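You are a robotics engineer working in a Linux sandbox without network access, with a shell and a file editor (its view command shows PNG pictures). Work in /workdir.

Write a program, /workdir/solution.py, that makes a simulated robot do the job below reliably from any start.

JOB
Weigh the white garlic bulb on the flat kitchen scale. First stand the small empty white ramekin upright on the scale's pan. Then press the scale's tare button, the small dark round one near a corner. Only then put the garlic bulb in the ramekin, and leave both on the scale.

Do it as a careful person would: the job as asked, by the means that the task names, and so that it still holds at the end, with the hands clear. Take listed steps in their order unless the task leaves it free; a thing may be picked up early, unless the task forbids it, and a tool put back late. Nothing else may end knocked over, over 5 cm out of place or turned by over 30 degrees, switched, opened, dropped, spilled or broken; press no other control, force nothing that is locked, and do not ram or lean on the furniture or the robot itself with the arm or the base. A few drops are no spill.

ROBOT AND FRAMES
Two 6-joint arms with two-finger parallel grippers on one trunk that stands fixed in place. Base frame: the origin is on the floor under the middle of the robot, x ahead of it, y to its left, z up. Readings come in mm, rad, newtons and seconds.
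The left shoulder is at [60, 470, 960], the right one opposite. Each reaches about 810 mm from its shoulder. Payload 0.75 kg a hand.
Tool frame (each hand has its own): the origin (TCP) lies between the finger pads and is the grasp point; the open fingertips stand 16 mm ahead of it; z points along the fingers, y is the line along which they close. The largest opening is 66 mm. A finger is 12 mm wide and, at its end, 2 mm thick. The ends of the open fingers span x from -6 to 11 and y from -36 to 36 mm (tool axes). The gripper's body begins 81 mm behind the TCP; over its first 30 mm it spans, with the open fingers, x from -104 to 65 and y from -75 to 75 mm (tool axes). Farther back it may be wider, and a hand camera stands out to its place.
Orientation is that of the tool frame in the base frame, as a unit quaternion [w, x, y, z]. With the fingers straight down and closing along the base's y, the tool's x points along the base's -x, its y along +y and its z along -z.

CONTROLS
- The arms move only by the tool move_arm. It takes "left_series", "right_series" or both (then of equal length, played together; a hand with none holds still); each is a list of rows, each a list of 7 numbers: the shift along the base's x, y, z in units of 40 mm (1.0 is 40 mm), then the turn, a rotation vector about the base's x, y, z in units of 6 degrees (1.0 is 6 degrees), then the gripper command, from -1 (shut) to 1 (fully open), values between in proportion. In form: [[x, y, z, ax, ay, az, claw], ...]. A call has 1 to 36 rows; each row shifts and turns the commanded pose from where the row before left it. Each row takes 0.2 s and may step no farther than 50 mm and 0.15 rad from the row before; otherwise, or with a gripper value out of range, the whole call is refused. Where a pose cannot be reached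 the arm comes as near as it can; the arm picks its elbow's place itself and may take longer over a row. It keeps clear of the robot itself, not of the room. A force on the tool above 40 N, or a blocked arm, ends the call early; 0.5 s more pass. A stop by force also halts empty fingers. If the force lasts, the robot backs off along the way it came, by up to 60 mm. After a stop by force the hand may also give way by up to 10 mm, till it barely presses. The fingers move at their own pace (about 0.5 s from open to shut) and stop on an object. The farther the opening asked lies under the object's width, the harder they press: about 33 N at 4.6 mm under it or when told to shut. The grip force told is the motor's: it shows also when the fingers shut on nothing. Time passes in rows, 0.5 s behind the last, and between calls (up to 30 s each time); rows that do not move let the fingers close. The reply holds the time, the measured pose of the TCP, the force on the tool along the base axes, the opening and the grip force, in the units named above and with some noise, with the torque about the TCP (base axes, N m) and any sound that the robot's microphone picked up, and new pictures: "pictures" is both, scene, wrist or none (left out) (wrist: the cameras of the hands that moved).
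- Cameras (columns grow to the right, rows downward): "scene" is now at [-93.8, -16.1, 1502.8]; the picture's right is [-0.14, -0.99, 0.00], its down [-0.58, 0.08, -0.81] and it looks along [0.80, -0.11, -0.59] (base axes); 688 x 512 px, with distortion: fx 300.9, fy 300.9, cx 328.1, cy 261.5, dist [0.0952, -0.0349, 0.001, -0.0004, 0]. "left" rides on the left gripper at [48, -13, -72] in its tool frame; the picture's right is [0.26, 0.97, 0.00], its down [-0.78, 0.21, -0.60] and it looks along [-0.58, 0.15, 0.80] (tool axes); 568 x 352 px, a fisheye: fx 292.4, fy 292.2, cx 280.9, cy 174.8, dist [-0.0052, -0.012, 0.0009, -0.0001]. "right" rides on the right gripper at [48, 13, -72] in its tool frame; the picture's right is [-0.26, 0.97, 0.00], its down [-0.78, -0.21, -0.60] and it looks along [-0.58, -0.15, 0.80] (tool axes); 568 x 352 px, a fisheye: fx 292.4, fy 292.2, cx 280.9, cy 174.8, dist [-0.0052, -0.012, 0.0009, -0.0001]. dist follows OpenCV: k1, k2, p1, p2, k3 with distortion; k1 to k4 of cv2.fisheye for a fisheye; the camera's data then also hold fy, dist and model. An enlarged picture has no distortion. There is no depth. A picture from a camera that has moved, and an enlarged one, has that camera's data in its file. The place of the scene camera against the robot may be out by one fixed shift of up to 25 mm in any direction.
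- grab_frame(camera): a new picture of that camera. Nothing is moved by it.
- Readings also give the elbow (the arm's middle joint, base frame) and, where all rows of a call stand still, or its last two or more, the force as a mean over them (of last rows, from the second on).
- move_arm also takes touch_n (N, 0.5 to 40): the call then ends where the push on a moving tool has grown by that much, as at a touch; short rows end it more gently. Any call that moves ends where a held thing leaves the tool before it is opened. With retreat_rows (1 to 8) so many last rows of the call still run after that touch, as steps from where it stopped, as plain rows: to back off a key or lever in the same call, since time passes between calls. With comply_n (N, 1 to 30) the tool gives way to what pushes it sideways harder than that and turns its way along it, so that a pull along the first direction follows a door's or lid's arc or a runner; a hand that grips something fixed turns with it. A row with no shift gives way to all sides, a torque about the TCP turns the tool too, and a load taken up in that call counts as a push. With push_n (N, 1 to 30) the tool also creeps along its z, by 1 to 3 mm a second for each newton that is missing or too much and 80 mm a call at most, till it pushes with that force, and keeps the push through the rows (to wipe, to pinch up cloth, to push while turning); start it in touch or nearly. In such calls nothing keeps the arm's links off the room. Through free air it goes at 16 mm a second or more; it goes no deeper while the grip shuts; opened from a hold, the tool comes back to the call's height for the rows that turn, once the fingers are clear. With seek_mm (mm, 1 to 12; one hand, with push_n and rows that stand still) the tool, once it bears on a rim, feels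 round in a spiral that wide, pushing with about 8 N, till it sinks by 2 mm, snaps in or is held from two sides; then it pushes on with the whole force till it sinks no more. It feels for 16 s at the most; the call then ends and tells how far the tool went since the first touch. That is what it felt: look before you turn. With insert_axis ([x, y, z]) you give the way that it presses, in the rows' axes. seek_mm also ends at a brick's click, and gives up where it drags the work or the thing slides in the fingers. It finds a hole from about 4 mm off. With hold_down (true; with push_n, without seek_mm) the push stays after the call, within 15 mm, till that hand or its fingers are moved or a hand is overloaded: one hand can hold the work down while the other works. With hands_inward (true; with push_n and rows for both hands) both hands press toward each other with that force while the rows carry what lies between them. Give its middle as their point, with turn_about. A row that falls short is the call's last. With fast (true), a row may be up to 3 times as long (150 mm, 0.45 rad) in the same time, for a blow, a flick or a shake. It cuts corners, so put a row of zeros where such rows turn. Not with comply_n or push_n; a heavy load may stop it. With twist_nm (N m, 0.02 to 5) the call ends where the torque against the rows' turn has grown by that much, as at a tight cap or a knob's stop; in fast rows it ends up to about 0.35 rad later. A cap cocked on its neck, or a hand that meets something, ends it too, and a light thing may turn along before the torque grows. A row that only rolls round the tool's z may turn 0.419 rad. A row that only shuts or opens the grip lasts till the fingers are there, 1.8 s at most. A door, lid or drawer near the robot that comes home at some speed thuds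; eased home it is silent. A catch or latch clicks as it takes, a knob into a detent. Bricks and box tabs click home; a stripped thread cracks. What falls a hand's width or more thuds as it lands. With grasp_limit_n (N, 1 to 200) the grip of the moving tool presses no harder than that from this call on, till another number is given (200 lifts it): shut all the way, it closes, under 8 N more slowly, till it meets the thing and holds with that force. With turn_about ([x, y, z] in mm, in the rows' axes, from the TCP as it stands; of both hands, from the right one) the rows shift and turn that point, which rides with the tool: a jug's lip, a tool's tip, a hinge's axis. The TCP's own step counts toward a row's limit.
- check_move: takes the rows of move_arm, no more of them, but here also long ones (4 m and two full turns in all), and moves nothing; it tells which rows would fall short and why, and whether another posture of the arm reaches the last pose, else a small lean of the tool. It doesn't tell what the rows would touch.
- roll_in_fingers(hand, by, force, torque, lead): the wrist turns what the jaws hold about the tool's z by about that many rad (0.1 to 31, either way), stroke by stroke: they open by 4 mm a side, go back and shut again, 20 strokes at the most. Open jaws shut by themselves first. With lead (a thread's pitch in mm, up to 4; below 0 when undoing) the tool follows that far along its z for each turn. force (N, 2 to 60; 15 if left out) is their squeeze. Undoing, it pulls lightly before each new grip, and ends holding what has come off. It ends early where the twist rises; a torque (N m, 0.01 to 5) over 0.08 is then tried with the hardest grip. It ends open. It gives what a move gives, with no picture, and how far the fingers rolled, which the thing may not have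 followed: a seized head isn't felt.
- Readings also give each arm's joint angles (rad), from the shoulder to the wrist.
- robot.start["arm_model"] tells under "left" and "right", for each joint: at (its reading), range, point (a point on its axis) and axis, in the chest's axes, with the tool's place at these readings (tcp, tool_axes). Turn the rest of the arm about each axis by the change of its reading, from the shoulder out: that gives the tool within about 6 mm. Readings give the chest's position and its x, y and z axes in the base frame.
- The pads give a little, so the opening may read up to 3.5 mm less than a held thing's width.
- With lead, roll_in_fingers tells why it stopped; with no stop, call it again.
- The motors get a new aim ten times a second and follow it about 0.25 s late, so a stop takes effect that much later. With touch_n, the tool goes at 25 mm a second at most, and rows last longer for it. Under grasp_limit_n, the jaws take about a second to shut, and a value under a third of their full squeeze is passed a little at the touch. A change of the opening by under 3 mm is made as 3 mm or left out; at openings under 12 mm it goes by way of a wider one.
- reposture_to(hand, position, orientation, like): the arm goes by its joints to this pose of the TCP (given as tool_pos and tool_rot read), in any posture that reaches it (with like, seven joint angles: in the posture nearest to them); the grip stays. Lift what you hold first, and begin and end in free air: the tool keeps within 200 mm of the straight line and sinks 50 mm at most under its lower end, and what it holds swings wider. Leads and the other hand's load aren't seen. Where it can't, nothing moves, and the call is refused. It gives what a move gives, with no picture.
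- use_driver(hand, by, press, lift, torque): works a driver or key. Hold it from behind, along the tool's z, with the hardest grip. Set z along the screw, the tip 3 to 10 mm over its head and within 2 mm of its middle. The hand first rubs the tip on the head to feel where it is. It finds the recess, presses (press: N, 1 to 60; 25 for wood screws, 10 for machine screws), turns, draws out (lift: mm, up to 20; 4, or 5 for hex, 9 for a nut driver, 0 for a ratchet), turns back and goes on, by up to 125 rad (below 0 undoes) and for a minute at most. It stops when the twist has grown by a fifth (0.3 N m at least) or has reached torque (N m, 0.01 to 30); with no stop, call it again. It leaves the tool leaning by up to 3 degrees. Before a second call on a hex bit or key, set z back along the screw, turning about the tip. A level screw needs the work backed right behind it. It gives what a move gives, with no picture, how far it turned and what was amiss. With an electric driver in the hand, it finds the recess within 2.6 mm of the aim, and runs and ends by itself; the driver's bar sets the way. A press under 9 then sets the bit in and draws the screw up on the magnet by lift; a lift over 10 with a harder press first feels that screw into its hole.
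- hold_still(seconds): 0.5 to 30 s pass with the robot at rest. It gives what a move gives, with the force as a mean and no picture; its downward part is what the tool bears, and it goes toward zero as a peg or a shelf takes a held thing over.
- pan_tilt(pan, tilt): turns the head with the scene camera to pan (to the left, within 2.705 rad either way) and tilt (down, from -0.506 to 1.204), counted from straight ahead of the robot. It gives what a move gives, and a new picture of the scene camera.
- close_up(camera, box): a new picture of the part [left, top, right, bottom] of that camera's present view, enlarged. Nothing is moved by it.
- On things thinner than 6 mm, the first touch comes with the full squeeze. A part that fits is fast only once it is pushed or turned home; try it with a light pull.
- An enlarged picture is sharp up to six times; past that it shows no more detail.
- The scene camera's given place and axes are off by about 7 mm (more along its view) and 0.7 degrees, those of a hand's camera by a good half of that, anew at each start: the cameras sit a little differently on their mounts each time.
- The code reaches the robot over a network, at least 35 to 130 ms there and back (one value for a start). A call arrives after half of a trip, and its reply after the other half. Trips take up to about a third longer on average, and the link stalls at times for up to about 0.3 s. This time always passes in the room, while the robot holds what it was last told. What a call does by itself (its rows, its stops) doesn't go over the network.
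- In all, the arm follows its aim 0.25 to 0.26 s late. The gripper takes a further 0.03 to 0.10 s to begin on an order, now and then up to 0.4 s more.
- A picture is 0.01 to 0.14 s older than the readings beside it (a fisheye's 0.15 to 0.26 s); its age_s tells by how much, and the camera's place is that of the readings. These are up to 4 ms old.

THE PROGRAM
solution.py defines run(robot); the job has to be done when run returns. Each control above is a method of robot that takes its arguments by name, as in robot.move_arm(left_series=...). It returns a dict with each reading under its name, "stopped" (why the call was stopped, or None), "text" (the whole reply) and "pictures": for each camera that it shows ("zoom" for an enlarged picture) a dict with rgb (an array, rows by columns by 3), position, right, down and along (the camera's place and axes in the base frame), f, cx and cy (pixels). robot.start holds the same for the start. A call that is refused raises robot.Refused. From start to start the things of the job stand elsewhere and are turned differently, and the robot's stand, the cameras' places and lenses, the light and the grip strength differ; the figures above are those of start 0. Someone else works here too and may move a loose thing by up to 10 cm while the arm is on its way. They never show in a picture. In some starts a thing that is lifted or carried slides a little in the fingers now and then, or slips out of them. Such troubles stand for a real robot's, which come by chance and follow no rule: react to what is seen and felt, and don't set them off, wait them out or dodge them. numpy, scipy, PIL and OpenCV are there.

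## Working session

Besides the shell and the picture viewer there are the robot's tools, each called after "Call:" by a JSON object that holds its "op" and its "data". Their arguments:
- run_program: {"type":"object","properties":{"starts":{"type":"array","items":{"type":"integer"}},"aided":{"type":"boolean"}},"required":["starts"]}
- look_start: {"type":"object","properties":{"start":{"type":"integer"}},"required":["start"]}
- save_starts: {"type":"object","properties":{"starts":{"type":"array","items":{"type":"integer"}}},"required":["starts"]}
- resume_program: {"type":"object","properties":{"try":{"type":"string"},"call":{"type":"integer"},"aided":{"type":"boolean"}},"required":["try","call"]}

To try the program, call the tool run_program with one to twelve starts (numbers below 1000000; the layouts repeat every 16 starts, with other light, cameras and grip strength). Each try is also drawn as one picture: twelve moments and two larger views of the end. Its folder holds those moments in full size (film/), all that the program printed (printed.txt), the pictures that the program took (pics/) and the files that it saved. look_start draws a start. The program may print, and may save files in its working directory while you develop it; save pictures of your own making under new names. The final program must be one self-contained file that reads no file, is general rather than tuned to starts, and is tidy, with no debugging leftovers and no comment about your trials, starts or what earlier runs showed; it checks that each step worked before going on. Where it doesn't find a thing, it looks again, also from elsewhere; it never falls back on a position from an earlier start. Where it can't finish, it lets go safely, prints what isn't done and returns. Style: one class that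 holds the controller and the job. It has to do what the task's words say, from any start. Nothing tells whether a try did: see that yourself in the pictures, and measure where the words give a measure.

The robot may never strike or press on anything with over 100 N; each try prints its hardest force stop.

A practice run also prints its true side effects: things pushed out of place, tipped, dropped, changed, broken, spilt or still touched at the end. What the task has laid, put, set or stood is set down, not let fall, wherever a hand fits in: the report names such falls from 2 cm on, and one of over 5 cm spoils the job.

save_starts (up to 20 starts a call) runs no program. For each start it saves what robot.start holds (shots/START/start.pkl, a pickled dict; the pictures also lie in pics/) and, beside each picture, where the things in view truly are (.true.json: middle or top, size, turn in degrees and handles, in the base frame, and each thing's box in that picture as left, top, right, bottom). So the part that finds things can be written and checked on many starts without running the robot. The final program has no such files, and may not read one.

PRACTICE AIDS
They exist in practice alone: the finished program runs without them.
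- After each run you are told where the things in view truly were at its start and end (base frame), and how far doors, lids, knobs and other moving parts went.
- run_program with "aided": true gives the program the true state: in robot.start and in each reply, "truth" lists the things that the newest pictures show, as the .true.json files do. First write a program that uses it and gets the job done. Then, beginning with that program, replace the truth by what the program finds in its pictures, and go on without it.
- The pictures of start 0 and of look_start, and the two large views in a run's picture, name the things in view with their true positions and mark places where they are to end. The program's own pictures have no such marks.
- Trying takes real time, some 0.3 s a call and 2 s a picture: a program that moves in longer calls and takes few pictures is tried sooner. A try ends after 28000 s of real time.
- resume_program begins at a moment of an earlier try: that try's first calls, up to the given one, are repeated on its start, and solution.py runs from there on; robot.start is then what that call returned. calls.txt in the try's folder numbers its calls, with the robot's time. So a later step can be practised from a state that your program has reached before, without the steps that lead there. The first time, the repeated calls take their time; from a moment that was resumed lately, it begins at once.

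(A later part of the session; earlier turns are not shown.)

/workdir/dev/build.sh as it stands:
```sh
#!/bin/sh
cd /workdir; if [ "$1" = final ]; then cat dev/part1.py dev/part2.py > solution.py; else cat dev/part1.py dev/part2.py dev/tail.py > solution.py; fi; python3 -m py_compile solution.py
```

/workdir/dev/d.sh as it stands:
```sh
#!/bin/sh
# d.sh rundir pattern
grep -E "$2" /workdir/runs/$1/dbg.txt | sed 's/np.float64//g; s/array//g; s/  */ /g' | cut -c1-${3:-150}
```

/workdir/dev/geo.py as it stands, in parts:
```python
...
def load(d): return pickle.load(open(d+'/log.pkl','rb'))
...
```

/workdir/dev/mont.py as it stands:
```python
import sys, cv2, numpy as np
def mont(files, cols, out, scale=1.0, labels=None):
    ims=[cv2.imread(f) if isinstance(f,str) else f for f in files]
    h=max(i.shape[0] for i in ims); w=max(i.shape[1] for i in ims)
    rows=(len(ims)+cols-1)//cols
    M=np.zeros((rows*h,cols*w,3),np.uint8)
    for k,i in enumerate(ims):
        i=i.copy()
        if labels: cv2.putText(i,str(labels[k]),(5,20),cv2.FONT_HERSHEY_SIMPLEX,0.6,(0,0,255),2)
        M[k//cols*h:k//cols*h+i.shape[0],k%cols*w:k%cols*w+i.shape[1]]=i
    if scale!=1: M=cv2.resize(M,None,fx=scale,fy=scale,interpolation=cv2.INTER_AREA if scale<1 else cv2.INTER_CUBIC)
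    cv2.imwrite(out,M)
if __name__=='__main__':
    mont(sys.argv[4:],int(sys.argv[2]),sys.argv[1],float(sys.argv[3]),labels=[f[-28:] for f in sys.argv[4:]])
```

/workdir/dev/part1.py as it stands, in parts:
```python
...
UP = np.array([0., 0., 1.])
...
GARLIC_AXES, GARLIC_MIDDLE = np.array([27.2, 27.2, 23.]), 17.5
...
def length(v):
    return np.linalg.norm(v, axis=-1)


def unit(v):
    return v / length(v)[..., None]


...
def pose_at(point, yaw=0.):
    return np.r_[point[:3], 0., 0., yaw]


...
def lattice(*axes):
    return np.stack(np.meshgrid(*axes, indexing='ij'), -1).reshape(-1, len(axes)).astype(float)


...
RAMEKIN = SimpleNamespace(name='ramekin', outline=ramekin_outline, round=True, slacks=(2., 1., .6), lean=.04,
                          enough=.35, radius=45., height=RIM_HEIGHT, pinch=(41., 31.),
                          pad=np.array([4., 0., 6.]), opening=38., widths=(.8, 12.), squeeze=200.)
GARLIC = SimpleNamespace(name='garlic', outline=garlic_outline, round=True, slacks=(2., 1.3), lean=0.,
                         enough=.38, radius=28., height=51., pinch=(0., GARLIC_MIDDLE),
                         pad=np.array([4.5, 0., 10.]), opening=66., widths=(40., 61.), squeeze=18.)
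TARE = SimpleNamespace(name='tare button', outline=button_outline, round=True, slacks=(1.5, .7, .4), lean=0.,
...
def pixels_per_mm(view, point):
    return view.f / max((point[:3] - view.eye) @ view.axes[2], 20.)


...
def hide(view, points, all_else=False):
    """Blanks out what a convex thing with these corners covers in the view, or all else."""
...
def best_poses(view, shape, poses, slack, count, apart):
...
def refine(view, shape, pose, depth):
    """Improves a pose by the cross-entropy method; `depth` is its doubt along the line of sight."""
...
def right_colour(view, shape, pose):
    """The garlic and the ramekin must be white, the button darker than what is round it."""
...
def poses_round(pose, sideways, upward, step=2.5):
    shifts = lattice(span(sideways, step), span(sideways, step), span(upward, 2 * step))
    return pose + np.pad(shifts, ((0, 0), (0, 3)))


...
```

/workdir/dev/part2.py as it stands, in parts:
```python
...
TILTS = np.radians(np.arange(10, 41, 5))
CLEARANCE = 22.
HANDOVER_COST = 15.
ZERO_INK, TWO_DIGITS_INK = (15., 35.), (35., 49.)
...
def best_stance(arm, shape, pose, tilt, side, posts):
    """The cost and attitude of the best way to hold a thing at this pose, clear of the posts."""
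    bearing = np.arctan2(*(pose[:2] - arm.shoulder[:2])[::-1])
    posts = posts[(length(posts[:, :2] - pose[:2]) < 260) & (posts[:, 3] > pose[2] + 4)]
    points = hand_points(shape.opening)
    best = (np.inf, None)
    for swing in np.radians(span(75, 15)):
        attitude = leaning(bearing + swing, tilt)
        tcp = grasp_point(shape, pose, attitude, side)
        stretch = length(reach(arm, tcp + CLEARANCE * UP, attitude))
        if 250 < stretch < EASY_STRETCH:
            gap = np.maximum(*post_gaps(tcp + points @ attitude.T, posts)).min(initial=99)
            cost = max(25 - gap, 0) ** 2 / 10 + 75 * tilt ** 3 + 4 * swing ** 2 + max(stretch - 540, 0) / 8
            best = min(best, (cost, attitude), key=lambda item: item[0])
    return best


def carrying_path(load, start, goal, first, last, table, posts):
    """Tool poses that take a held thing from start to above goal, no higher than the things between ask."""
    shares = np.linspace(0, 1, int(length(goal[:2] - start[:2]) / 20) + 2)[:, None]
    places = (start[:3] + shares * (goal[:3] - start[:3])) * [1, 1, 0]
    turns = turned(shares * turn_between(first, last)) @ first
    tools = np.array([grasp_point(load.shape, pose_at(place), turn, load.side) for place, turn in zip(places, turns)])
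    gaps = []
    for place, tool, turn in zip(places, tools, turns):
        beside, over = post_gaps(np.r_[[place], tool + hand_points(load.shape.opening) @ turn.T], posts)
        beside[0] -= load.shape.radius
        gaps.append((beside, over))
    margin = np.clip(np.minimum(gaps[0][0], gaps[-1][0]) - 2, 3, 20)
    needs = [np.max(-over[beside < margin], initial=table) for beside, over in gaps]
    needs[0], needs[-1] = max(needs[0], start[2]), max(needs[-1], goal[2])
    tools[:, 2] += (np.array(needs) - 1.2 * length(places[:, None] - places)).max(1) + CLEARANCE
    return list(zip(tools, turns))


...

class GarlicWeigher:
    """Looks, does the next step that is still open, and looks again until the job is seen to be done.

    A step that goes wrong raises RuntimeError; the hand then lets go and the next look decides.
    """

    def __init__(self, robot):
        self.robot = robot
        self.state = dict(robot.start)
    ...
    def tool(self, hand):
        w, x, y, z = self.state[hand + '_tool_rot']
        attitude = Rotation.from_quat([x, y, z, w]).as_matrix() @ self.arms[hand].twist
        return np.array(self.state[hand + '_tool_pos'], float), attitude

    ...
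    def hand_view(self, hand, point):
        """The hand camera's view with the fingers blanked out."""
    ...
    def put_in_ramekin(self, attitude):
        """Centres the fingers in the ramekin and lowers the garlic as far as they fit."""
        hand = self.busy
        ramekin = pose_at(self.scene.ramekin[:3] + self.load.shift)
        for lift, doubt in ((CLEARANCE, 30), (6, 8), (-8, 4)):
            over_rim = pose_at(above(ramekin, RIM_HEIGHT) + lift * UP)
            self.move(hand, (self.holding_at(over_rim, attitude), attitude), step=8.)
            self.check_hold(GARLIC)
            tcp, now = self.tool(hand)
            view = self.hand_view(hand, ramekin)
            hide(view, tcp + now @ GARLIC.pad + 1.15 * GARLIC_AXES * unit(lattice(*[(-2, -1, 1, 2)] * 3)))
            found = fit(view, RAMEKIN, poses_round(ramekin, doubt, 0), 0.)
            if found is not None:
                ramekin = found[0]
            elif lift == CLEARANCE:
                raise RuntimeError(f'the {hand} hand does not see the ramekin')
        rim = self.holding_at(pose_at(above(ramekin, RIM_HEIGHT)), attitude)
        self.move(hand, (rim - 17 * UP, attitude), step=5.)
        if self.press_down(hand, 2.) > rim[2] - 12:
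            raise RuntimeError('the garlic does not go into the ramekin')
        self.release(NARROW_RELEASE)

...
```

```bash
cd /workdir; cp dev/part1.py dev/part1_v3.py; cp dev/part2.py dev/part2_v3.py; python3 - <<'E'
p=open('dev/part1.py').read()
p=p.replace("opening=38., widths=(.8, 12.), squeeze=200.)","opening=38., widths=(.8, 12.), squeeze=200., clearance=30.)")
p=p.replace("widths=(40., 61.), squeeze=18.)","widths=(40., 61.), squeeze=18., clearance=22.)")
open('dev/part1.py','w').write(p)
q=open('dev/part2.py').read()
q=q.replace(".max(1) + CLEARANCE",".max(1) + load.shape.clearance")
q=q.replace("tcp + CLEARANCE * UP","tcp + 22 * UP")
q=q.replace("((CLEARANCE, 30),","((GARLIC.clearance, 30),").replace("lift == CLEARANCE","lift == GARLIC.clearance")
q=q.replace("CLEARANCE = 22.\n","")
open('dev/part2.py','w').write(q)
E
grep -n CLEARANCE dev/part*.py | grep -v _v; dev/build.sh
```

```text
(no output)
```

Call:
{"op": "run_program", "data": {"starts": [48,49,50,51,52,53,54,55,56], "aided": true}}

```text
start 48: the program ran to its end; ended at 180 s after 173 calls; force stops 0; side effects: none; picture: runs/014_start48/film.png
truly, at the start (base frame, mm): ramekin middle [509.0, -37.0, 923.0], turned 85.0 degrees; kitchen scale pan top [452.0, 120.0, 918.0], turned 90.0 degrees; kitchen scale tare button middle [556.0, 175.0, 919.0], slid to -0.0 (shut 0.0, open 2.0); garlic bulb middle [396.0, -165.0, 926.0], turned -118.0 degrees; kitchen scale middle [470.0, 120.0, 909.0], turned 90.0 degrees; tomato middle [430.0, -300.0, 925.0], turned 90.0 degrees
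truly, at the end (base frame, mm): ramekin middle [442.0, 118.0, 941.0], turned 102.0 degrees; kitchen scale pan top [452.0, 120.0, 918.0], turned 90.0 degrees; kitchen scale tare button middle [556.0, 175.0, 919.0], slid to -0.0 (shut 0.0, open 2.0); garlic bulb middle [441.0, 119.0, 952.0], turned -81.0 degrees; dough ball middle [462.0, 551.0, 919.0]; tomato middle [430.0, -300.0, 925.0], turned 90.0 degrees; dough ball middle [575.0, 479.0, 922.0]; baking tray middle [613.0, 518.0, 913.0], turned 139.0 degrees; dough ball middle [556.0, 653.0, 918.0]; dough ball middle [667.0, 381.0, 917.0]; dough ball middle [669.0, 571.0, 918.0]; kitchen scale middle [470.0, 120.0, 909.0], turned 90.0 degrees
truly, parts that move: kitchen scale tare button slides from 0 (shut) to 2 (open) mm: -0 at the start, -0 to 2 on the way, -0 at the end
Trouble: the ramekin has moved.
Done.

start 49: the program ran to its end; ended at 176 s after 154 calls; force stops 0; side effects: none; picture: runs/014_start49/film.png
truly, at the start (base frame, mm): ramekin middle [341.0, -94.0, 923.0], turned -138.0 degrees; kitchen scale pan top [352.0, 120.0, 918.0], turned 90.0 degrees; kitchen scale tare button middle [456.0, 175.0, 919.0], slid to -0.0 (shut 0.0, open 2.0); garlic bulb middle [395.0, -203.0, 926.0], turned -164.0 degrees; kitchen scale middle [370.0, 120.0, 909.0], turned 90.0 degrees; tomato middle [330.0, -300.0, 925.0], turned 90.0 degrees; flour bowl middle [615.0, 46.0, 940.0], turned 90.0 degrees; serving spoon middle [619.0, 1.0, 955.0], turned 93.0 degrees; basil sprig middle [673.0, -144.0, 986.0], turned 88.0 degrees; basil sprig middle [677.0, -194.0, 995.0], turned 89.0 degrees
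truly, at the end (base frame, mm): ramekin middle [329.0, 142.0, 941.0], turned -139.0 degrees; kitchen scale pan top [352.0, 120.0, 918.0], turned 90.0 degrees; kitchen scale tare button middle [456.0, 175.0, 919.0], slid to -0.0 (shut 0.0, open 2.0); garlic bulb middle [326.0, 142.0, 952.0], turned -132.0 degrees; dough ball middle [362.0, 551.0, 919.0]; dough ball middle [475.0, 479.0, 922.0]; tomato middle [330.0, -300.0, 925.0], turned 90.0 degrees; baking tray middle [513.0, 518.0, 913.0], turned 139.0 degrees; dough ball middle [456.0, 653.0, 918.0]; dough ball middle [567.0, 381.0, 917.0]; dough ball middle [569.0, 571.0, 918.0]; dough ball middle [665.0, 479.0, 917.0]; kitchen scale middle [370.0, 120.0, 909.0], turned 90.0 degrees; basil sprig middle [677.0, -194.0, 995.0], turned 89.0 degrees
truly, parts that move: kitchen scale tare button slides from 0 (shut) to 2 (open) mm: -0 at the start, -0 to 2 on the way, -0 at the end
Done.

start 50: the program ran to its end; ended at 136 s after 126 calls; force stops 0; side effects: none; picture: runs/014_start50/film.png
truly, at the start (base frame, mm): ramekin middle [352.0, -69.0, 923.0], turned 179.0 degrees; kitchen scale pan top [402.0, 120.0, 918.0], turned 90.0 degrees; kitchen scale tare button middle [506.0, 175.0, 919.0], slid to -0.0 (shut 0.0, open 2.0); garlic bulb middle [466.0, -188.0, 926.0], turned -135.0 degrees; kitchen scale middle [420.0, 120.0, 909.0], turned 90.0 degrees; tomato middle [380.0, -300.0, 925.0], turned 90.0 degrees; flour bowl middle [665.0, 46.0, 940.0], turned 90.0 degrees; serving spoon middle [669.0, 1.0, 955.0], turned 93.0 degrees
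truly, at the end (base frame, mm): ramekin middle [395.0, 127.0, 941.0], turned -147.0 degrees; kitchen scale pan top [402.0, 120.0, 918.0], turned 90.0 degrees; kitchen scale tare button middle [506.0, 175.0, 919.0], slid to -0.0 (shut 0.0, open 2.0); garlic bulb middle [394.0, 131.0, 952.0], turned -103.0 degrees; dough ball middle [412.0, 551.0, 919.0]; tomato middle [380.0, -300.0, 925.0], turned 90.0 degrees; dough ball middle [525.0, 479.0, 922.0]; baking tray middle [563.0, 518.0, 913.0], turned 139.0 degrees; dough ball middle [506.0, 653.0, 918.0]; dough ball middle [617.0, 381.0, 917.0]; dough ball middle [619.0, 571.0, 918.0]; kitchen scale middle [420.0, 120.0, 909.0], turned 90.0 degrees
truly, parts that move: kitchen scale tare button slides from 0 (shut) to 2 (open) mm: -0 at the start, -0 to 2 on the way, -0 at the end
Done.

start 51: the program ran to its end; ended at 146 s after 129 calls; force stops 0; side effects: none; picture: runs/014_start51/film.png
truly, at the start (base frame, mm): ramekin middle [444.0, -24.0, 923.0], turned 58.0 degrees; kitchen scale pan top [402.0, 170.0, 918.0], turned 90.0 degrees; kitchen scale tare button middle [506.0, 225.0, 919.0], slid to -0.0 (shut 0.0, open 2.0); garlic bulb middle [440.0, -135.0, 926.0], turned 109.0 degrees; kitchen scale middle [420.0, 170.0, 909.0], turned 90.0 degrees; tomato middle [380.0, -250.0, 925.0], turned 90.0 degrees; flour bowl middle [665.0, 96.0, 940.0], turned 90.0 degrees; serving spoon middle [669.0, 51.0, 955.0], turned 93.0 degrees
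truly, at the end (base frame, mm): ramekin middle [397.0, 176.0, 941.0], turned 49.0 degrees; kitchen scale pan top [402.0, 170.0, 918.0], turned 90.0 degrees; kitchen scale tare button middle [506.0, 225.0, 919.0], slid to -0.0 (shut 0.0, open 2.0); garlic bulb middle [394.0, 179.0, 952.0], turned 169.0 degrees; dough ball middle [412.0, 601.0, 919.0]; dough ball middle [525.0, 529.0, 922.0]; tomato middle [380.0, -250.0, 925.0], turned 90.0 degrees; baking tray middle [563.0, 568.0, 913.0], turned 139.0 degrees; dough ball middle [617.0, 431.0, 917.0]; kitchen scale middle [420.0, 170.0, 909.0], turned 90.0 degrees; dough ball middle [506.0, 703.0, 918.0]; dough ball middle [619.0, 621.0, 918.0]
truly, parts that move: kitchen scale tare button slides from 0 (shut) to 2 (open) mm: -0 at the start, -0 to 2 on the way, -0 at the end
Done.

start 52: the program ran to its end; ended at 132 s after 112 calls; force stops 0; side effects: none; picture: runs/014_start52/film.png
truly, at the start (base frame, mm): ramekin middle [432.0, -133.0, 923.0], turned 0.0 degrees; kitchen scale pan top [452.0, 70.0, 918.0], turned 90.0 degrees; kitchen scale tare button middle [556.0, 125.0, 919.0], slid to -0.0 (shut 0.0, open 2.0); garlic bulb middle [387.0, -251.0, 926.0], turned 106.0 degrees; kitchen scale middle [470.0, 70.0, 909.0], turned 90.0 degrees; tomato middle [430.0, -350.0, 925.0], turned 90.0 degrees
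truly, at the end (base frame, mm): ramekin middle [454.0, 72.0, 941.0], turned 46.0 degrees; kitchen scale pan top [452.0, 70.0, 918.0], turned 90.0 degrees; kitchen scale tare button middle [556.0, 125.0, 919.0], slid to -0.0 (shut 0.0, open 2.0); garlic bulb middle [454.0, 76.0, 952.0], turned -165.0 degrees; tomato middle [430.0, -350.0, 925.0], turned 90.0 degrees; dough ball middle [462.0, 501.0, 919.0]; dough ball middle [575.0, 429.0, 922.0]; dough ball middle [556.0, 603.0, 918.0]; baking tray middle [613.0, 468.0, 913.0], turned 139.0 degrees; dough ball middle [669.0, 521.0, 918.0]; dough ball middle [667.0, 331.0, 917.0]
truly, parts that move: kitchen scale tare button slides from 0 (shut) to 2 (open) mm: -0 at the start, -0 to 2 on the way, -0 at the end
Trouble: the right hand does not see the ramekin.
Done.

start 53: the program ran to its end; ended at 118 s after 101 calls; force stops 0; side effects: none; picture: runs/014_start53/film.png
truly, at the start (base frame, mm): ramekin middle [368.0, -171.0, 923.0], turned 136.0 degrees; kitchen scale pan top [402.0, 70.0, 918.0], turned 90.0 degrees; kitchen scale tare button middle [506.0, 125.0, 919.0], slid to -0.0 (shut 0.0, open 2.0); garlic bulb middle [459.0, -304.0, 926.0], turned 97.0 degrees; kitchen scale middle [420.0, 70.0, 909.0], turned 90.0 degrees; tomato middle [380.0, -350.0, 925.0], turned 90.0 degrees; flour bowl middle [665.0, -4.0, 940.0], turned 90.0 degrees; serving spoon middle [669.0, -49.0, 955.0], turned 93.0 degrees
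truly, at the end (base frame, mm): ramekin middle [398.0, 73.0, 941.0], turned -158.0 degrees; kitchen scale pan top [402.0, 70.0, 918.0], turned 90.0 degrees; kitchen scale tare button middle [506.0, 125.0, 919.0], slid to -0.0 (shut 0.0, open 2.0); garlic bulb middle [399.0, 77.0, 952.0], turned 133.0 degrees; tomato middle [380.0, -350.0, 925.0], turned 90.0 degrees; dough ball middle [412.0, 501.0, 919.0]; dough ball middle [525.0, 429.0, 922.0]; dough ball middle [506.0, 603.0, 918.0]; baking tray middle [563.0, 468.0, 913.0], turned 139.0 degrees; dough ball middle [619.0, 521.0, 918.0]; dough ball middle [617.0, 331.0, 917.0]
truly, parts that move: kitchen scale tare button slides from 0 (shut) to 2 (open) mm: -0 at the start, -0 to 2 on the way, -0 at the end
Done.

start 54: the program ran to its end; ended at 136 s after 131 calls; force stops 0; side effects: none; picture: runs/014_start54/film.png
truly, at the start (base frame, mm): ramekin middle [436.0, -52.0, 923.0], turned 32.0 degrees; kitchen scale pan top [452.0, 120.0, 918.0], turned 90.0 degrees; kitchen scale tare button middle [556.0, 175.0, 919.0], slid to -0.0 (shut 0.0, open 2.0); garlic bulb middle [472.0, -169.0, 926.0], turned -74.0 degrees; kitchen scale middle [470.0, 120.0, 909.0], turned 90.0 degrees; tomato middle [430.0, -300.0, 925.0], turned 90.0 degrees
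truly, at the end (base frame, mm): ramekin middle [438.0, 131.0, 941.0], turned 65.0 degrees; kitchen scale pan top [452.0, 120.0, 918.0], turned 90.0 degrees; kitchen scale tare button middle [556.0, 175.0, 919.0], slid to -0.0 (shut 0.0, open 2.0); garlic bulb middle [437.0, 132.0, 952.0], turned -41.0 degrees; dough ball middle [462.0, 551.0, 919.0]; tomato middle [430.0, -300.0, 925.0], turned 90.0 degrees; dough ball middle [575.0, 479.0, 922.0]; baking tray middle [613.0, 518.0, 913.0], turned 139.0 degrees; dough ball middle [556.0, 653.0, 918.0]; dough ball middle [667.0, 381.0, 917.0]; dough ball middle [669.0, 571.0, 918.0]; kitchen scale middle [470.0, 120.0, 909.0], turned 90.0 degrees
truly, parts that move: kitchen scale tare button slides from 0 (shut) to 2 (open) mm: -0 at the start, -0 to 2 on the way, -0 at the end
Done.

start 55: the program ran to its end; ended at 162 s after 145 calls; force stops 0; side effects: none; picture: runs/014_start55/film.png
truly, at the start (base frame, mm): ramekin middle [484.0, -111.0, 923.0], turned -98.0 degrees; kitchen scale pan top [402.0, 70.0, 918.0], turned 90.0 degrees; kitchen scale tare button middle [506.0, 125.0, 919.0], slid to -0.0 (shut 0.0, open 2.0); garlic bulb middle [383.0, -160.0, 926.0], turned 99.0 degrees; kitchen scale middle [420.0, 70.0, 909.0], turned 90.0 degrees; tomato middle [380.0, -350.0, 925.0], turned 90.0 degrees; serving spoon middle [669.0, -49.0, 955.0], turned 93.0 degrees; basil sprig middle [723.0, -194.0, 986.0], turned 88.0 degrees; basil sprig middle [727.0, -244.0, 995.0], turned 89.0 degrees; flour bowl middle [665.0, -4.0, 940.0], turned 90.0 degrees
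truly, at the end (base frame, mm): ramekin middle [392.0, 65.0, 941.0], turned -57.0 degrees; kitchen scale pan top [402.0, 70.0, 918.0], turned 90.0 degrees; kitchen scale tare button middle [506.0, 125.0, 919.0], slid to -0.0 (shut 0.0, open 2.0); garlic bulb middle [395.0, 73.0, 952.0], turned 124.0 degrees; tomato middle [380.0, -350.0, 925.0], turned 90.0 degrees; dough ball middle [412.0, 501.0, 919.0]; dough ball middle [525.0, 429.0, 922.0]; dough ball middle [506.0, 603.0, 918.0]; baking tray middle [563.0, 468.0, 913.0], turned 139.0 degrees; dough ball middle [619.0, 521.0, 918.0]; dough ball middle [617.0, 331.0, 917.0]
truly, parts that move: kitchen scale tare button slides from 0 (shut) to 2 (open) mm: -0 at the start, -0 to 2 on the way, -0 at the end
Trouble: the right arm was stopped: stopped in row 5 (right hand): the held thing left the tool; the commanded pose is now the measured one.
Trouble: the ramekin has moved.
Done.

start 56: the program ran to its end; ended at 304 s after 250 calls; force stops 0; side effects: none; picture: runs/014_start56/film.png
truly, at the start (base frame, mm): ramekin middle [522.0, -90.0, 923.0], turned 89.0 degrees; kitchen scale pan top [452.0, 70.0, 918.0], turned 90.0 degrees; kitchen scale tare button middle [556.0, 125.0, 919.0], slid to -0.0 (shut 0.0, open 2.0); garlic bulb middle [516.0, -259.0, 926.0], turned 151.0 degrees; tomato middle [430.0, -350.0, 925.0], turned 90.0 degrees; kitchen scale middle [470.0, 70.0, 909.0], turned 90.0 degrees
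truly, at the end (base frame, mm): ramekin middle [450.0, 70.0, 941.0], turned 89.0 degrees; kitchen scale pan top [450.0, 74.0, 918.0], turned 91.0 degrees; kitchen scale tare button middle [553.0, 131.0, 919.0], slid to -0.0 (shut 0.0, open 2.0); garlic bulb middle [516.0, -255.0, 926.0], turned 137.0 degrees; tomato middle [430.0, -350.0, 925.0], turned 90.0 degrees; dough ball middle [462.0, 501.0, 919.0]; dough ball middle [575.0, 429.0, 922.0]; dough ball middle [556.0, 603.0, 918.0]; baking tray middle [613.0, 468.0, 913.0], turned 139.0 degrees; dough ball middle [669.0, 521.0, 918.0]; dough ball middle [667.0, 331.0, 917.0]
truly, parts that move: kitchen scale tare button slides from 0 (shut) to 2 (open) mm: -0 at the start, -0 to 2 on the way, -0 at the end
Trouble: the right hand does not see the ramekin.
Trouble: the right hand does not see the ramekin.
Trouble: the right hand does not see the ramekin.
Trouble: the right hand does not see the ramekin.
Trouble: the right hand does not see the ramekin.
Trouble: the right hand does not see the ramekin.
Not done: putting the garlic in the ramekin and what follows.
```

```bash
cd /workdir; dev/d.sh 014_start56 'SURVEY|PRESSED|PICKED|HOVER|LETGO|TWIST|CAL|NONE' 130 | head -40; dev/d.sh 014_start56 'PLAN garlic' 150 | head -16
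```

```text
8 SURVEY t 4.8 [484.1 66.2 885.1] [538.2 -95.6 885.1] [0. 0.] [ 531.7 -265.2 885.1] False 1781
10 CAL right [-0.7 1.4 0.4]
12 TWIST right [ 1.9 1.6 -1.5]
13 HOVER shift [-16.5 -2.8 15.9]
22 PICKED [-12.8 -3. 13.7] 7.9 27.7
27 PRESSED 4.0 z 974.4 moved [ 0.2 -0.3 -0.8] F [-0.6, -0.9, 7.4] t 31.3
36 SURVEY t 38.3 [482.9 71.2 884.3] [466. 66.6 902.3] [0. 0.] [ 532.6 -265.6 884.3] False 1700
38 CAL left [ 1.9 -0.5 -2.5]
40 HOVER shift [-15. 9.2 6.8]
48 PRESSED 5.0 z 933.5 moved [ 4. -3.4 -2.4] F [4.1, -2.4, 11.3] t 51.5
55 SURVEY t 56.4 [483.2 71.2 884.3] [466. 66.5 902.3] [0. 0.] [ 532.7 -265.7 884.3] False 1688
59 HOVER shift [-26.6 6. 18. ]
68 PICKED [-20. 4.6 9.7] 55.4 16.6
72 fit ramekin hand NONE
72 LETGO RuntimeError: the right hand does not see the ramekin
79 PRESSED 4.0 z 919.4 moved [ 3.5 0.1 -31.5] F [0.7, 1.3, 9.1] t 92.4
88 SURVEY t 97.8 [483.9 71.2 883.5] [466.8 66.2 901.5] [0. 0.] [ 532.2 -265.3 883.5] False 1694
92 HOVER shift [-27.3 6.5 20.5]
101 PICKED [-19.5 5.8 9.8] 54.4 16.5
105 fit ramekin hand NONE
105 LETGO RuntimeError: the right hand does not see the ramekin
113 PRESSED 4.0 z 918.7 moved [ 2.6 0.3 -30.9] F [2.1, 1.7, 7.7] t 134.9
122 SURVEY t 140.3 [483.6 71.2 884. ] [466.3 66.2 902. ] [0. 0.] [ 531.6 -265. 884. ] False 1693
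126 HOVER shift [-26.7 6. 17.9]
135 PICKED [-20.2 5.4 8.4] 54.0 16.6
139 fit ramekin hand NONE
139 LETGO RuntimeError: the right hand does not see the ramekin
146 PRESSED 4.0 z 918.9 moved [ 2.9 1.1 -29.8] F [0.1, 0.6, 5.8] t 176.0
155 SURVEY t 181.1 [483.5 71.2 883.9] [466.2 66.5 901.9] [0. 0.] [ 532.2 -262.9 883.9] False 1685
159 HOVER shift [-26.7 6. 17.6]
168 PICKED [-19.8 5.4 8.5] 54.0 16.3
172 fit ramekin hand NONE
172 LETGO RuntimeError: the right hand does not see the ramekin
179 PRESSED 4.0 z 918.7 moved [ 3.4 0.5 -31.3] F [-0.4, -0.1, 6.4] t 216.7
188 SURVEY t 222.0 [483.6 71.2 883.9] [466.4 66.3 901.9] [0. 0.] [ 534.3 -262.3 883.9] False 1696
192 HOVER shift [-26.7 5.8 17.6]
201 PICKED [-20.4 4.8 11. ] 54.7 16.6
205 fit ramekin hand NONE
205 LETGO RuntimeError: the right hand does not see the ramekin
213 PRESSED 4.0 z 918.7 moved [ 3.5 0.6 -33.9] F [5.4, 2.3, 15.1] t 258.3
55 PLAN garlic [([ 532.7, -265.7, 884.3]), ([466. , 66.5, 909.6])] ('right', (29.8), 1, [(8, 10), (53, 40)])
55 PLAN garlic [([ 532.7, -265.7, 884.3]), ([440. , -80. , 884.3])] ('right', (2.5), 1, [(8, 10), (46, 10)])
55 PLAN garlic [([440. , -80. , 884.3]), ([466. , 66.5, 909.6])] ('right', (28.1), 1, [(46, 10), (53, 40)])
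55 PLAN garlic [([ 532.7, -265.7, 884.3]), ([450. , -90. , 884.3])] ('right', (2.5), 1, [(8, 10), (44, 10)])
55 PLAN garlic [([450. , -90. , 884.3]), ([466. , 66.5, 909.6])] ('right', (28.1), 1, [(44, 10), (53, 40)])
55 PLAN garlic [([ 532.7, -265.7, 884.3]), ([460. , -90. , 884.3])] ('right', (2.7), 1, [(8, 10), (44, 10)])
55 PLAN garlic [([460. , -90. , 884.3]), ([466. , 66.5, 909.6])] ('right', (28.3), 1, [(44, 10), (53, 40)])
55 PLAN garlic [([ 532.7, -265.7, 884.3]), ([ 440. , -110. , 884.3])] ('right', (2.5), 1, [(8, 10), (43, 10)])
55 PLAN garlic [([ 440. , -110. , 884.3]), ([466. , 66.5, 909.6])] ('right', (28.1), 1, [(43, 10), (53, 40)])
55 PLAN garlic [([ 532.7, -265.7, 884.3]), ([480. , -80. , 884.3])] ('right', (5.3), 1, [(8, 10), (43, 10)])
55 PLAN garlic [([480. , -80. , 884.3]), ([466. , 66.5, 909.6])] ('right', (29.6), 1, [(43, 15), (53, 40)])
55 PLAN garlic [([ 532.7, -265.7, 884.3]), ([ 440. , -120. , 884.3])] ('right', (2.5), 1, [(8, 10), (43, 10)])
55 PLAN garlic [([ 440. , -120. , 884.3]), ([466. , 66.5, 909.6])] ('right', (28.1), 1, [(43, 10), (53, 40)])
88 PLAN garlic [([ 532.2, -265.3, 883.5]), ([466.8, 66.2, 908.8])] ('right', (29.8), 1, [(8, 10), (53, 40)])
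88 PLAN garlic [([ 532.2, -265.3, 883.5]), ([440. , -80. , 883.5])] ('right', (2.5), 1, [(8, 10), (46, 10)])
88 PLAN garlic [([440. , -80. , 883.5]), ([466.8, 66.2, 908.8])] ('right', (28.1), 1, [(46, 10), (53, 40)])
```

```bash
cd /workdir; cat dev/vf.py | head -40; for r in 014_start52 013_start44 012_start40 014_start56; do echo $r; dev/d.sh $r 'PLAN garlic' 150 | head -1; dev/d.sh $r 'fit ramekin hand' 150 | tail -3; done; python3 dev/vf.py 2 1 014_start56:72,105 014_start52:$(dev/d.sh 014_start52 'fit ramekin hand' | tail -3 | head -1 | cut -d' ' -f1) 013_start44:$(dev/d.sh 013_start44 'fit ramekin hand' | tail -3 | head -1 | cut -d' ' -f1)
```

```text
import pickle,sys,numpy as np,cv2
sys.path.insert(0,'/workdir/dev')
from mont import mont
# usage: vf.py cols scale run:n,n,n run:n ...
ims=[];lab=[]
import glob
for a in sys.argv[3:]:
    run,ns=a.split(':'); d=glob.glob(f'/workdir/runs/{run}')[0]; st,log=pickle.load(open(d+'/log.pkl','rb'))
    calls=[e for e in log if e[0] not in('fit','joint')]
    for n in map(int,ns.split(',')):
        while not calls[n-1][2].get('pictures'): n+=1
        p=list(calls[n-1][2]['pictures'].values())[0]; im=cv2.imdecode(p['rgb'],1)[...,::-1].copy(); t=''
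        for e in log:
            if e[0]=='fit' and e[1]['n']==n:
                k=p['f']/e[1]['f']; m=cv2.resize(e[1]['open'].astype(np.uint8),im.shape[1::-1]); cs,_=cv2.findContours(1-m,0,1); cv2.drawContours(im,cs,-1,(0,200,0),1)
                for q in e[1]['px']: cv2.circle(im,(int(((q[0]+.5)*k-.5)*16),int(((q[1]+.5)*k-.5)*16)),18,(0,0,255) if e[1]['score'] else (255,0,0),-1,shift=4)
                t=f"{e[1]['score'] or 0:.2f}"
        c=np.zeros((568,688,3),np.uint8); c[:im.shape[0],:im.shape[1]]=im[:568,:688]; ims.append(im); lab.append(f"{d.split('start')[-1]}:{n} {t}")
H=max(i.shape[0] for i in ims);W=max(i.shape[1] for i in ims)
ims=[cv2.copyMakeBorder(i,0,H-i.shape[0],0,W-i.shape[1],0) for i in ims]
mont(ims,int(sys.argv[1]),'/workdir/dev/m1.png',float(sys.argv[2]),lab)
014_start52
75 PLAN garlic [([ 383.5, -271.5, 906.9]), ([459.9, 51. , 932.2])] ('right', (26.1), 1, [(-28, 10), (52, 35)])
92 fit ramekin hand [453.5 68.4 918.1] d[-13.8 -3.8 -0. ] lean[-1.9 0.3] 0.62
94 fit ramekin hand [455.4 69.7 918.1] d[2. 1.3 0. ] lean[-0.5 -2.9] 0.57
96 fit ramekin hand [452. 72.2 918.1] d[-3.4 2.5 0. ] lean[ 1.6 -1.1] 0.51
013_start44
57 PLAN garlic [([ 405.2, -209.7, 890.1]), ([446.8, 59. , 915.4])] ('right', (20.6), 1, [(37, 10), (54, 35)])
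74 fit ramekin hand [447.2 70.5 914.4] d[-2.6 3.1 -0. ] lean[ 0.2 -0.8] 0.69
76 fit ramekin hand [446.1 69.6 914.4] d[-1.1 -0.9 0. ] lean[ 0.6 -1.1] 0.68
78 fit ramekin hand [445.8 69.6 914.4] d[-0.4 -0. 0. ] lean[ 0.7 -0.9] 0.66
012_start40
89 PLAN garlic [([ 513.6, -248.9, 910.6]), ([438.5, 70. , 935.9])] ('right', (32.9), 1, [(11, 10), (55, 40)])
106 fit ramekin hand [442.1 60.8 922.7] d[2.6 2.1 7.7] lean[ 2.6 -1.3] 0.58
108 fit ramekin hand [442.4 57.8 918.1] d[ 0.2 -2.9 -4.6] lean[ 1.7 -1.7] 0.52
110 fit ramekin hand [443.2 58.5 919.3] d[0.8 0.7 1.2] lean[ 2.7 -1.5] 0.58
014_start56
55 PLAN garlic [([ 532.7, -265.7, 884.3]), ([466. , 66.5, 909.6])] ('right', (29.8), 1, [(8, 10), (53, 40)])
172 fit ramekin hand NONE
205 fit ramekin hand NONE
240 fit ramekin hand NONE
```

View /workdir/dev/m1.png

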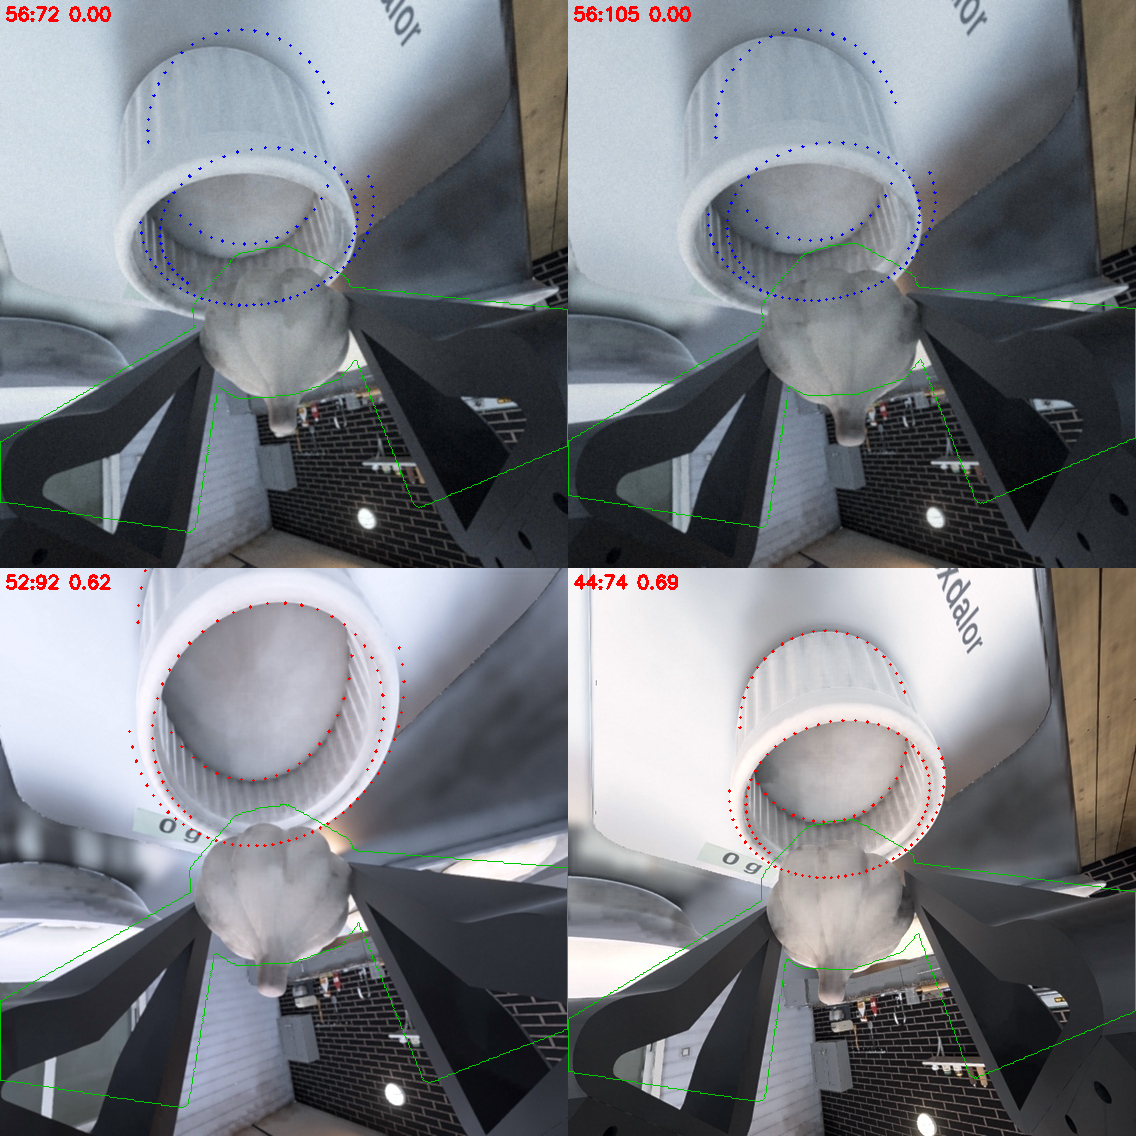

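```bash
cd /workdir; ls dev; cat > dev/replay.py <<'E'
import pickle, sys, numpy as np, cv2
np.set_printoptions(suppress=True, precision=1, linewidth=200)
def load_code():
    ns = {}
    exec(open('/workdir/dev/part1.py').read() + open('/workdir/dev/part2.py').read(), ns)
    return ns
class End(BaseException): pass
class Fake:
    class Refused(Exception): pass
    def __init__(s, run, stop=10**9):
        s.start, L = pickle.load(open(f'/workdir/runs/{run}/log.pkl', 'rb'))
        s.calls = [e for e in L if e[0] not in ('fit', 'joint')]; s.n = 0; s.stop = stop
    def __getattr__(s, name):
        def call(**k):
            while s.n < len(s.calls) and s.calls[s.n][0] != name and s.calls[s.n][0] == 'close_up': s.n += 1
            if s.n >= min(s.stop, len(s.calls)): raise End
            n, _, d = s.calls[s.n]; s.n += 1
            if n != name: print('mismatch at', s.n, n, name); raise End
            d = dict(d)
            if d.get('pictures'): d['pictures'] = {c: {**p, 'rgb': cv2.imdecode(p['rgb'], 1)} for c, p in d['pictures'].items()}
            return d
        return call
E
cat > dev/r56.py <<'E'
import sys; sys.path.insert(0,'/workdir/dev')
from replay import *
ns=load_code(); globals().update(ns)
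R=Fake('014_start56',72)
f0=ns['fit']
def fit2(view,shape,poses,depth):
    if R.n==72:
        g=np.median(poses,0); print('guess',g, pixels_per_mm(view,g))
        for dz in (-10,-5,0,5,10,15,20):
            P=poses+[0,0,dz,0,0,0]
            fd=[refine(view,shape,p,0) for p in best_poses(view,shape,P,shape.slacks[0],3,7)]
            p,s=max(fd,key=lambda x:x[1]); print(dz,p[:3]-g[:3],np.degrees(p[3:5]),round(s,2),right_colour(view,shape,p))
        cv2.imwrite('/workdir/dev/m2.png',cv2.resize(length(view.edges)*255,None,fx=2,fy=2))
    return f0(view,shape,poses,depth)
ns['fit']=fit2
try: ns['run'](R)
except End: pass
E
python3 dev/r56.py; awk '$1>=59 && $1<=72' runs/014_start56/dbg.txt | sed 's/np.float64//g; s/array//g; s/  */ /g' | cut -c1-130
```

```text
an1.py
an2.py
base.py
build.sh
d.sh
ds.py
geo.py
hv.py
j1.py
j2.py
m1.png
m2.png
m3.png
mont.py
part1.py
part1_v3.py
part2.py
part2_v1.py
part2_v2.py
part2_v3.py
rows47.json
show.py
t1.py
t2.py
t3.py
t4.py
t5.py
t6.py
t7.py
t8.py
t9.py
tail.py
vf.py
vis.py
w.py
x.py
Trouble: something is in the way of the right hand.
mismatch at 60 move_arm close_up
59 fit garlic head [ 532.7 -265.5 884.3] d[-0. 0.2 0. ] lean[0. 0.] 0.73
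59 HOVER shift [-26.6 6. 18. ]
60 mv r d [-14.8 7.4 -22.6] err [-0.1 -0.5 2.2] F [19.0, 8.1, 4.5] w 65.9 z 1011.4
61 fit garlic hand [ 505. -258.7 898.5] d[-1.1 0.8 -3.8] lean[0. 0.] 0.57
62 mv r d [ 4.5 2.2 -37.5] err [-1.5 -0.4 -0.2] F [1.6, 0.8, 6.3] w 65.9 z 973.7
63 fit garlic hand [ 510. -259.7 895.5] d[ 5. -1. -3.] lean[-0. -0.] 0.47
64 mv r d [ 11. 0. -28.4] err [-1.3 -1.9 -1.3] F [-1.7, 0.5, 4.4] w 65.9 z 944.0
65 fit garlic hand [ 512.7 -260.9 893.9] d[ 2.7 -1.2 -1.6] lean[ 0. -0.] 0.55
66 mv r d [ 7.8 1.2 -22. ] err [ 0. -0.5 1.2] F [3.5, 2.7, 5.9] w 65.9 z 923.2
67 fingers 0.0 55.4
68 PICKED [-20. 4.6 9.7] 55.4 16.6
69 mv r d [ 0. 0. 22.] err [ 0.2 -0.2 -4.3] F [-2.1, -0.3, -9.1] w 55.4 z 939.9
70 mv r d [-72.3 330.6 68.1] err [ 1.2 0.9 -5. ] F [-16.2, -20.2, -5.1] w 55.4 z 1003.0
71 mv r d [-1.2 -0.9 5. ] err [ 1.8 1.7 -4.4] F [17.1, 22.7, 3.6] w 55.4 z 1003.6
72 fit ramekin hand NONE
72 LETGO RuntimeError: the right hand does not see the ramekin
```

```bash
cd /workdir; cat > dev/replay.py <<'E'
import pickle, sys, re, numpy as np, cv2
from scipy.spatial.transform import Rotation
np.set_printoptions(suppress=True, precision=1, linewidth=200)
def load_code():
    ns = {}
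    exec(open('/workdir/dev/part1.py').read() + open('/workdir/dev/part2.py').read(), ns)
    return ns
def vec(s): return np.array([float(x) for x in re.findall(r'-?\d+\.?\d*', s)])
class At:
    """controller as it stood at call n (a hand close_up)"""
    def __init__(s, ns, run):
        s.ns = ns; s.start, L = pickle.load(open(f'/workdir/runs/{run}/log.pkl', 'rb'))
        s.calls = [e for e in L if e[0] not in ('fit', 'joint')]; s.txt = open(f'/workdir/runs/{run}/dbg.txt').read().splitlines()
    def close_up(s, **k):
        d = s.calls[s.n - 1][2]
        return {'pictures': {c: {**p, 'rgb': cv2.imdecode(p['rgb'], 1)} for c, p in d['pictures'].items()}}
    def at(s, n):
        s.n = n; g = s.ns['GarlicWeigher'](s)
        for c in s.calls[:n]:
            if c[0] == 'move_arm': g.state.update(c[2])
        for ln in s.txt:
            p = ln.split()
            if p[0].isdigit() and int(p[0]) < n:
                if p[1] == 'CAL' and 'None' not in ln: g.arms[p[2]].eye_error = vec(ln[ln.index('['):])
                if p[1] == 'TWIST': g.arms[p[2]].twist = Rotation.from_rotvec(np.radians(vec(ln[ln.index('['):]))).as_matrix()
        return g, s.calls[n - 1][1]['camera']
E
cat > dev/r56.py <<'E'
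import sys; sys.path.insert(0,'/workdir/dev')
from replay import *
ns=load_code(); globals().update(ns)
A=At(ns,'014_start56')
for n in (72,105):
    g,hand=A.at(n)
    ram=pose_at(np.array([466,66.5,902.3])+[-20,4.6,9.7])
    tcp,now=g.tool(hand); view=g.hand_view(hand,ram)
    hide(view, tcp + now @ GARLIC.pad + 1.15 * GARLIC_AXES * unit(lattice(*[(-2, -1, 1, 2)] * 3)))
    for dz in (-10,-5,0,5,10,15,20):
        P=poses_round(ram,30,0)+[0,0,dz,0,0,0]
        fd=[refine(view,RAMEKIN,p,0) for p in best_poses(view,RAMEKIN,P,2.,3,7)]
        p,s=max(fd,key=lambda x:x[1]); print(dz,p[:3]-ram[:3],np.degrees(p[3:5]),round(s,2),right_colour(view,RAMEKIN,p))
    cv2.imwrite('/workdir/dev/m2.png',cv2.resize(length(view.edges)*255,None,fx=2,fy=2))
E
python3 dev/r56.py
```

```text
-10 [ 10.   -4.7 -10. ] [-4.8  4.1] 0.32 True
-5 [ 8.1 -5.  -5. ] [-2.5  4.2] 0.35 True
0 [ 7.  -5.7  0. ] [-1.9  2. ] 0.35 True
5 [ 6.5 -7.   5. ] [-1.   0.4] 0.48 True
10 [ 5.2 -8.1 10. ] [-0.1 -0.7] 0.56 True
15 [ 3.5 -8.4 15. ] [ 1. -2.] 0.43 True
20 [ 2.5 -9.5 20. ] [ 2.1 -3.2] 0.32 True
-10 [  9.9  -5.8 -10. ] [-4.1  5.2] 0.3 True
-5 [ 6.8 -4.3 -5. ] [-1.8  5.1] 0.3 True
0 [ 6.4 -6.2 -0. ] [-2.2  2.7] 0.34 True
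5 [ 6.4 -8.   5. ] [-1.7  0.7] 0.38 True
10 [ 4.4 -8.3 10. ] [-0.5 -0.1] 0.55 True
15 [ 3.  -8.8 15. ] [ 0.6 -1.2] 0.41 True
20 [ 2.1 -9.8 20. ] [ 1.2 -2.9] 0.35 True[ WARN:0@1.766] global loadsave.cpp:1063 imwrite_ Unsupported depth image for selected encoder is fallbacked to CV_8U.
```

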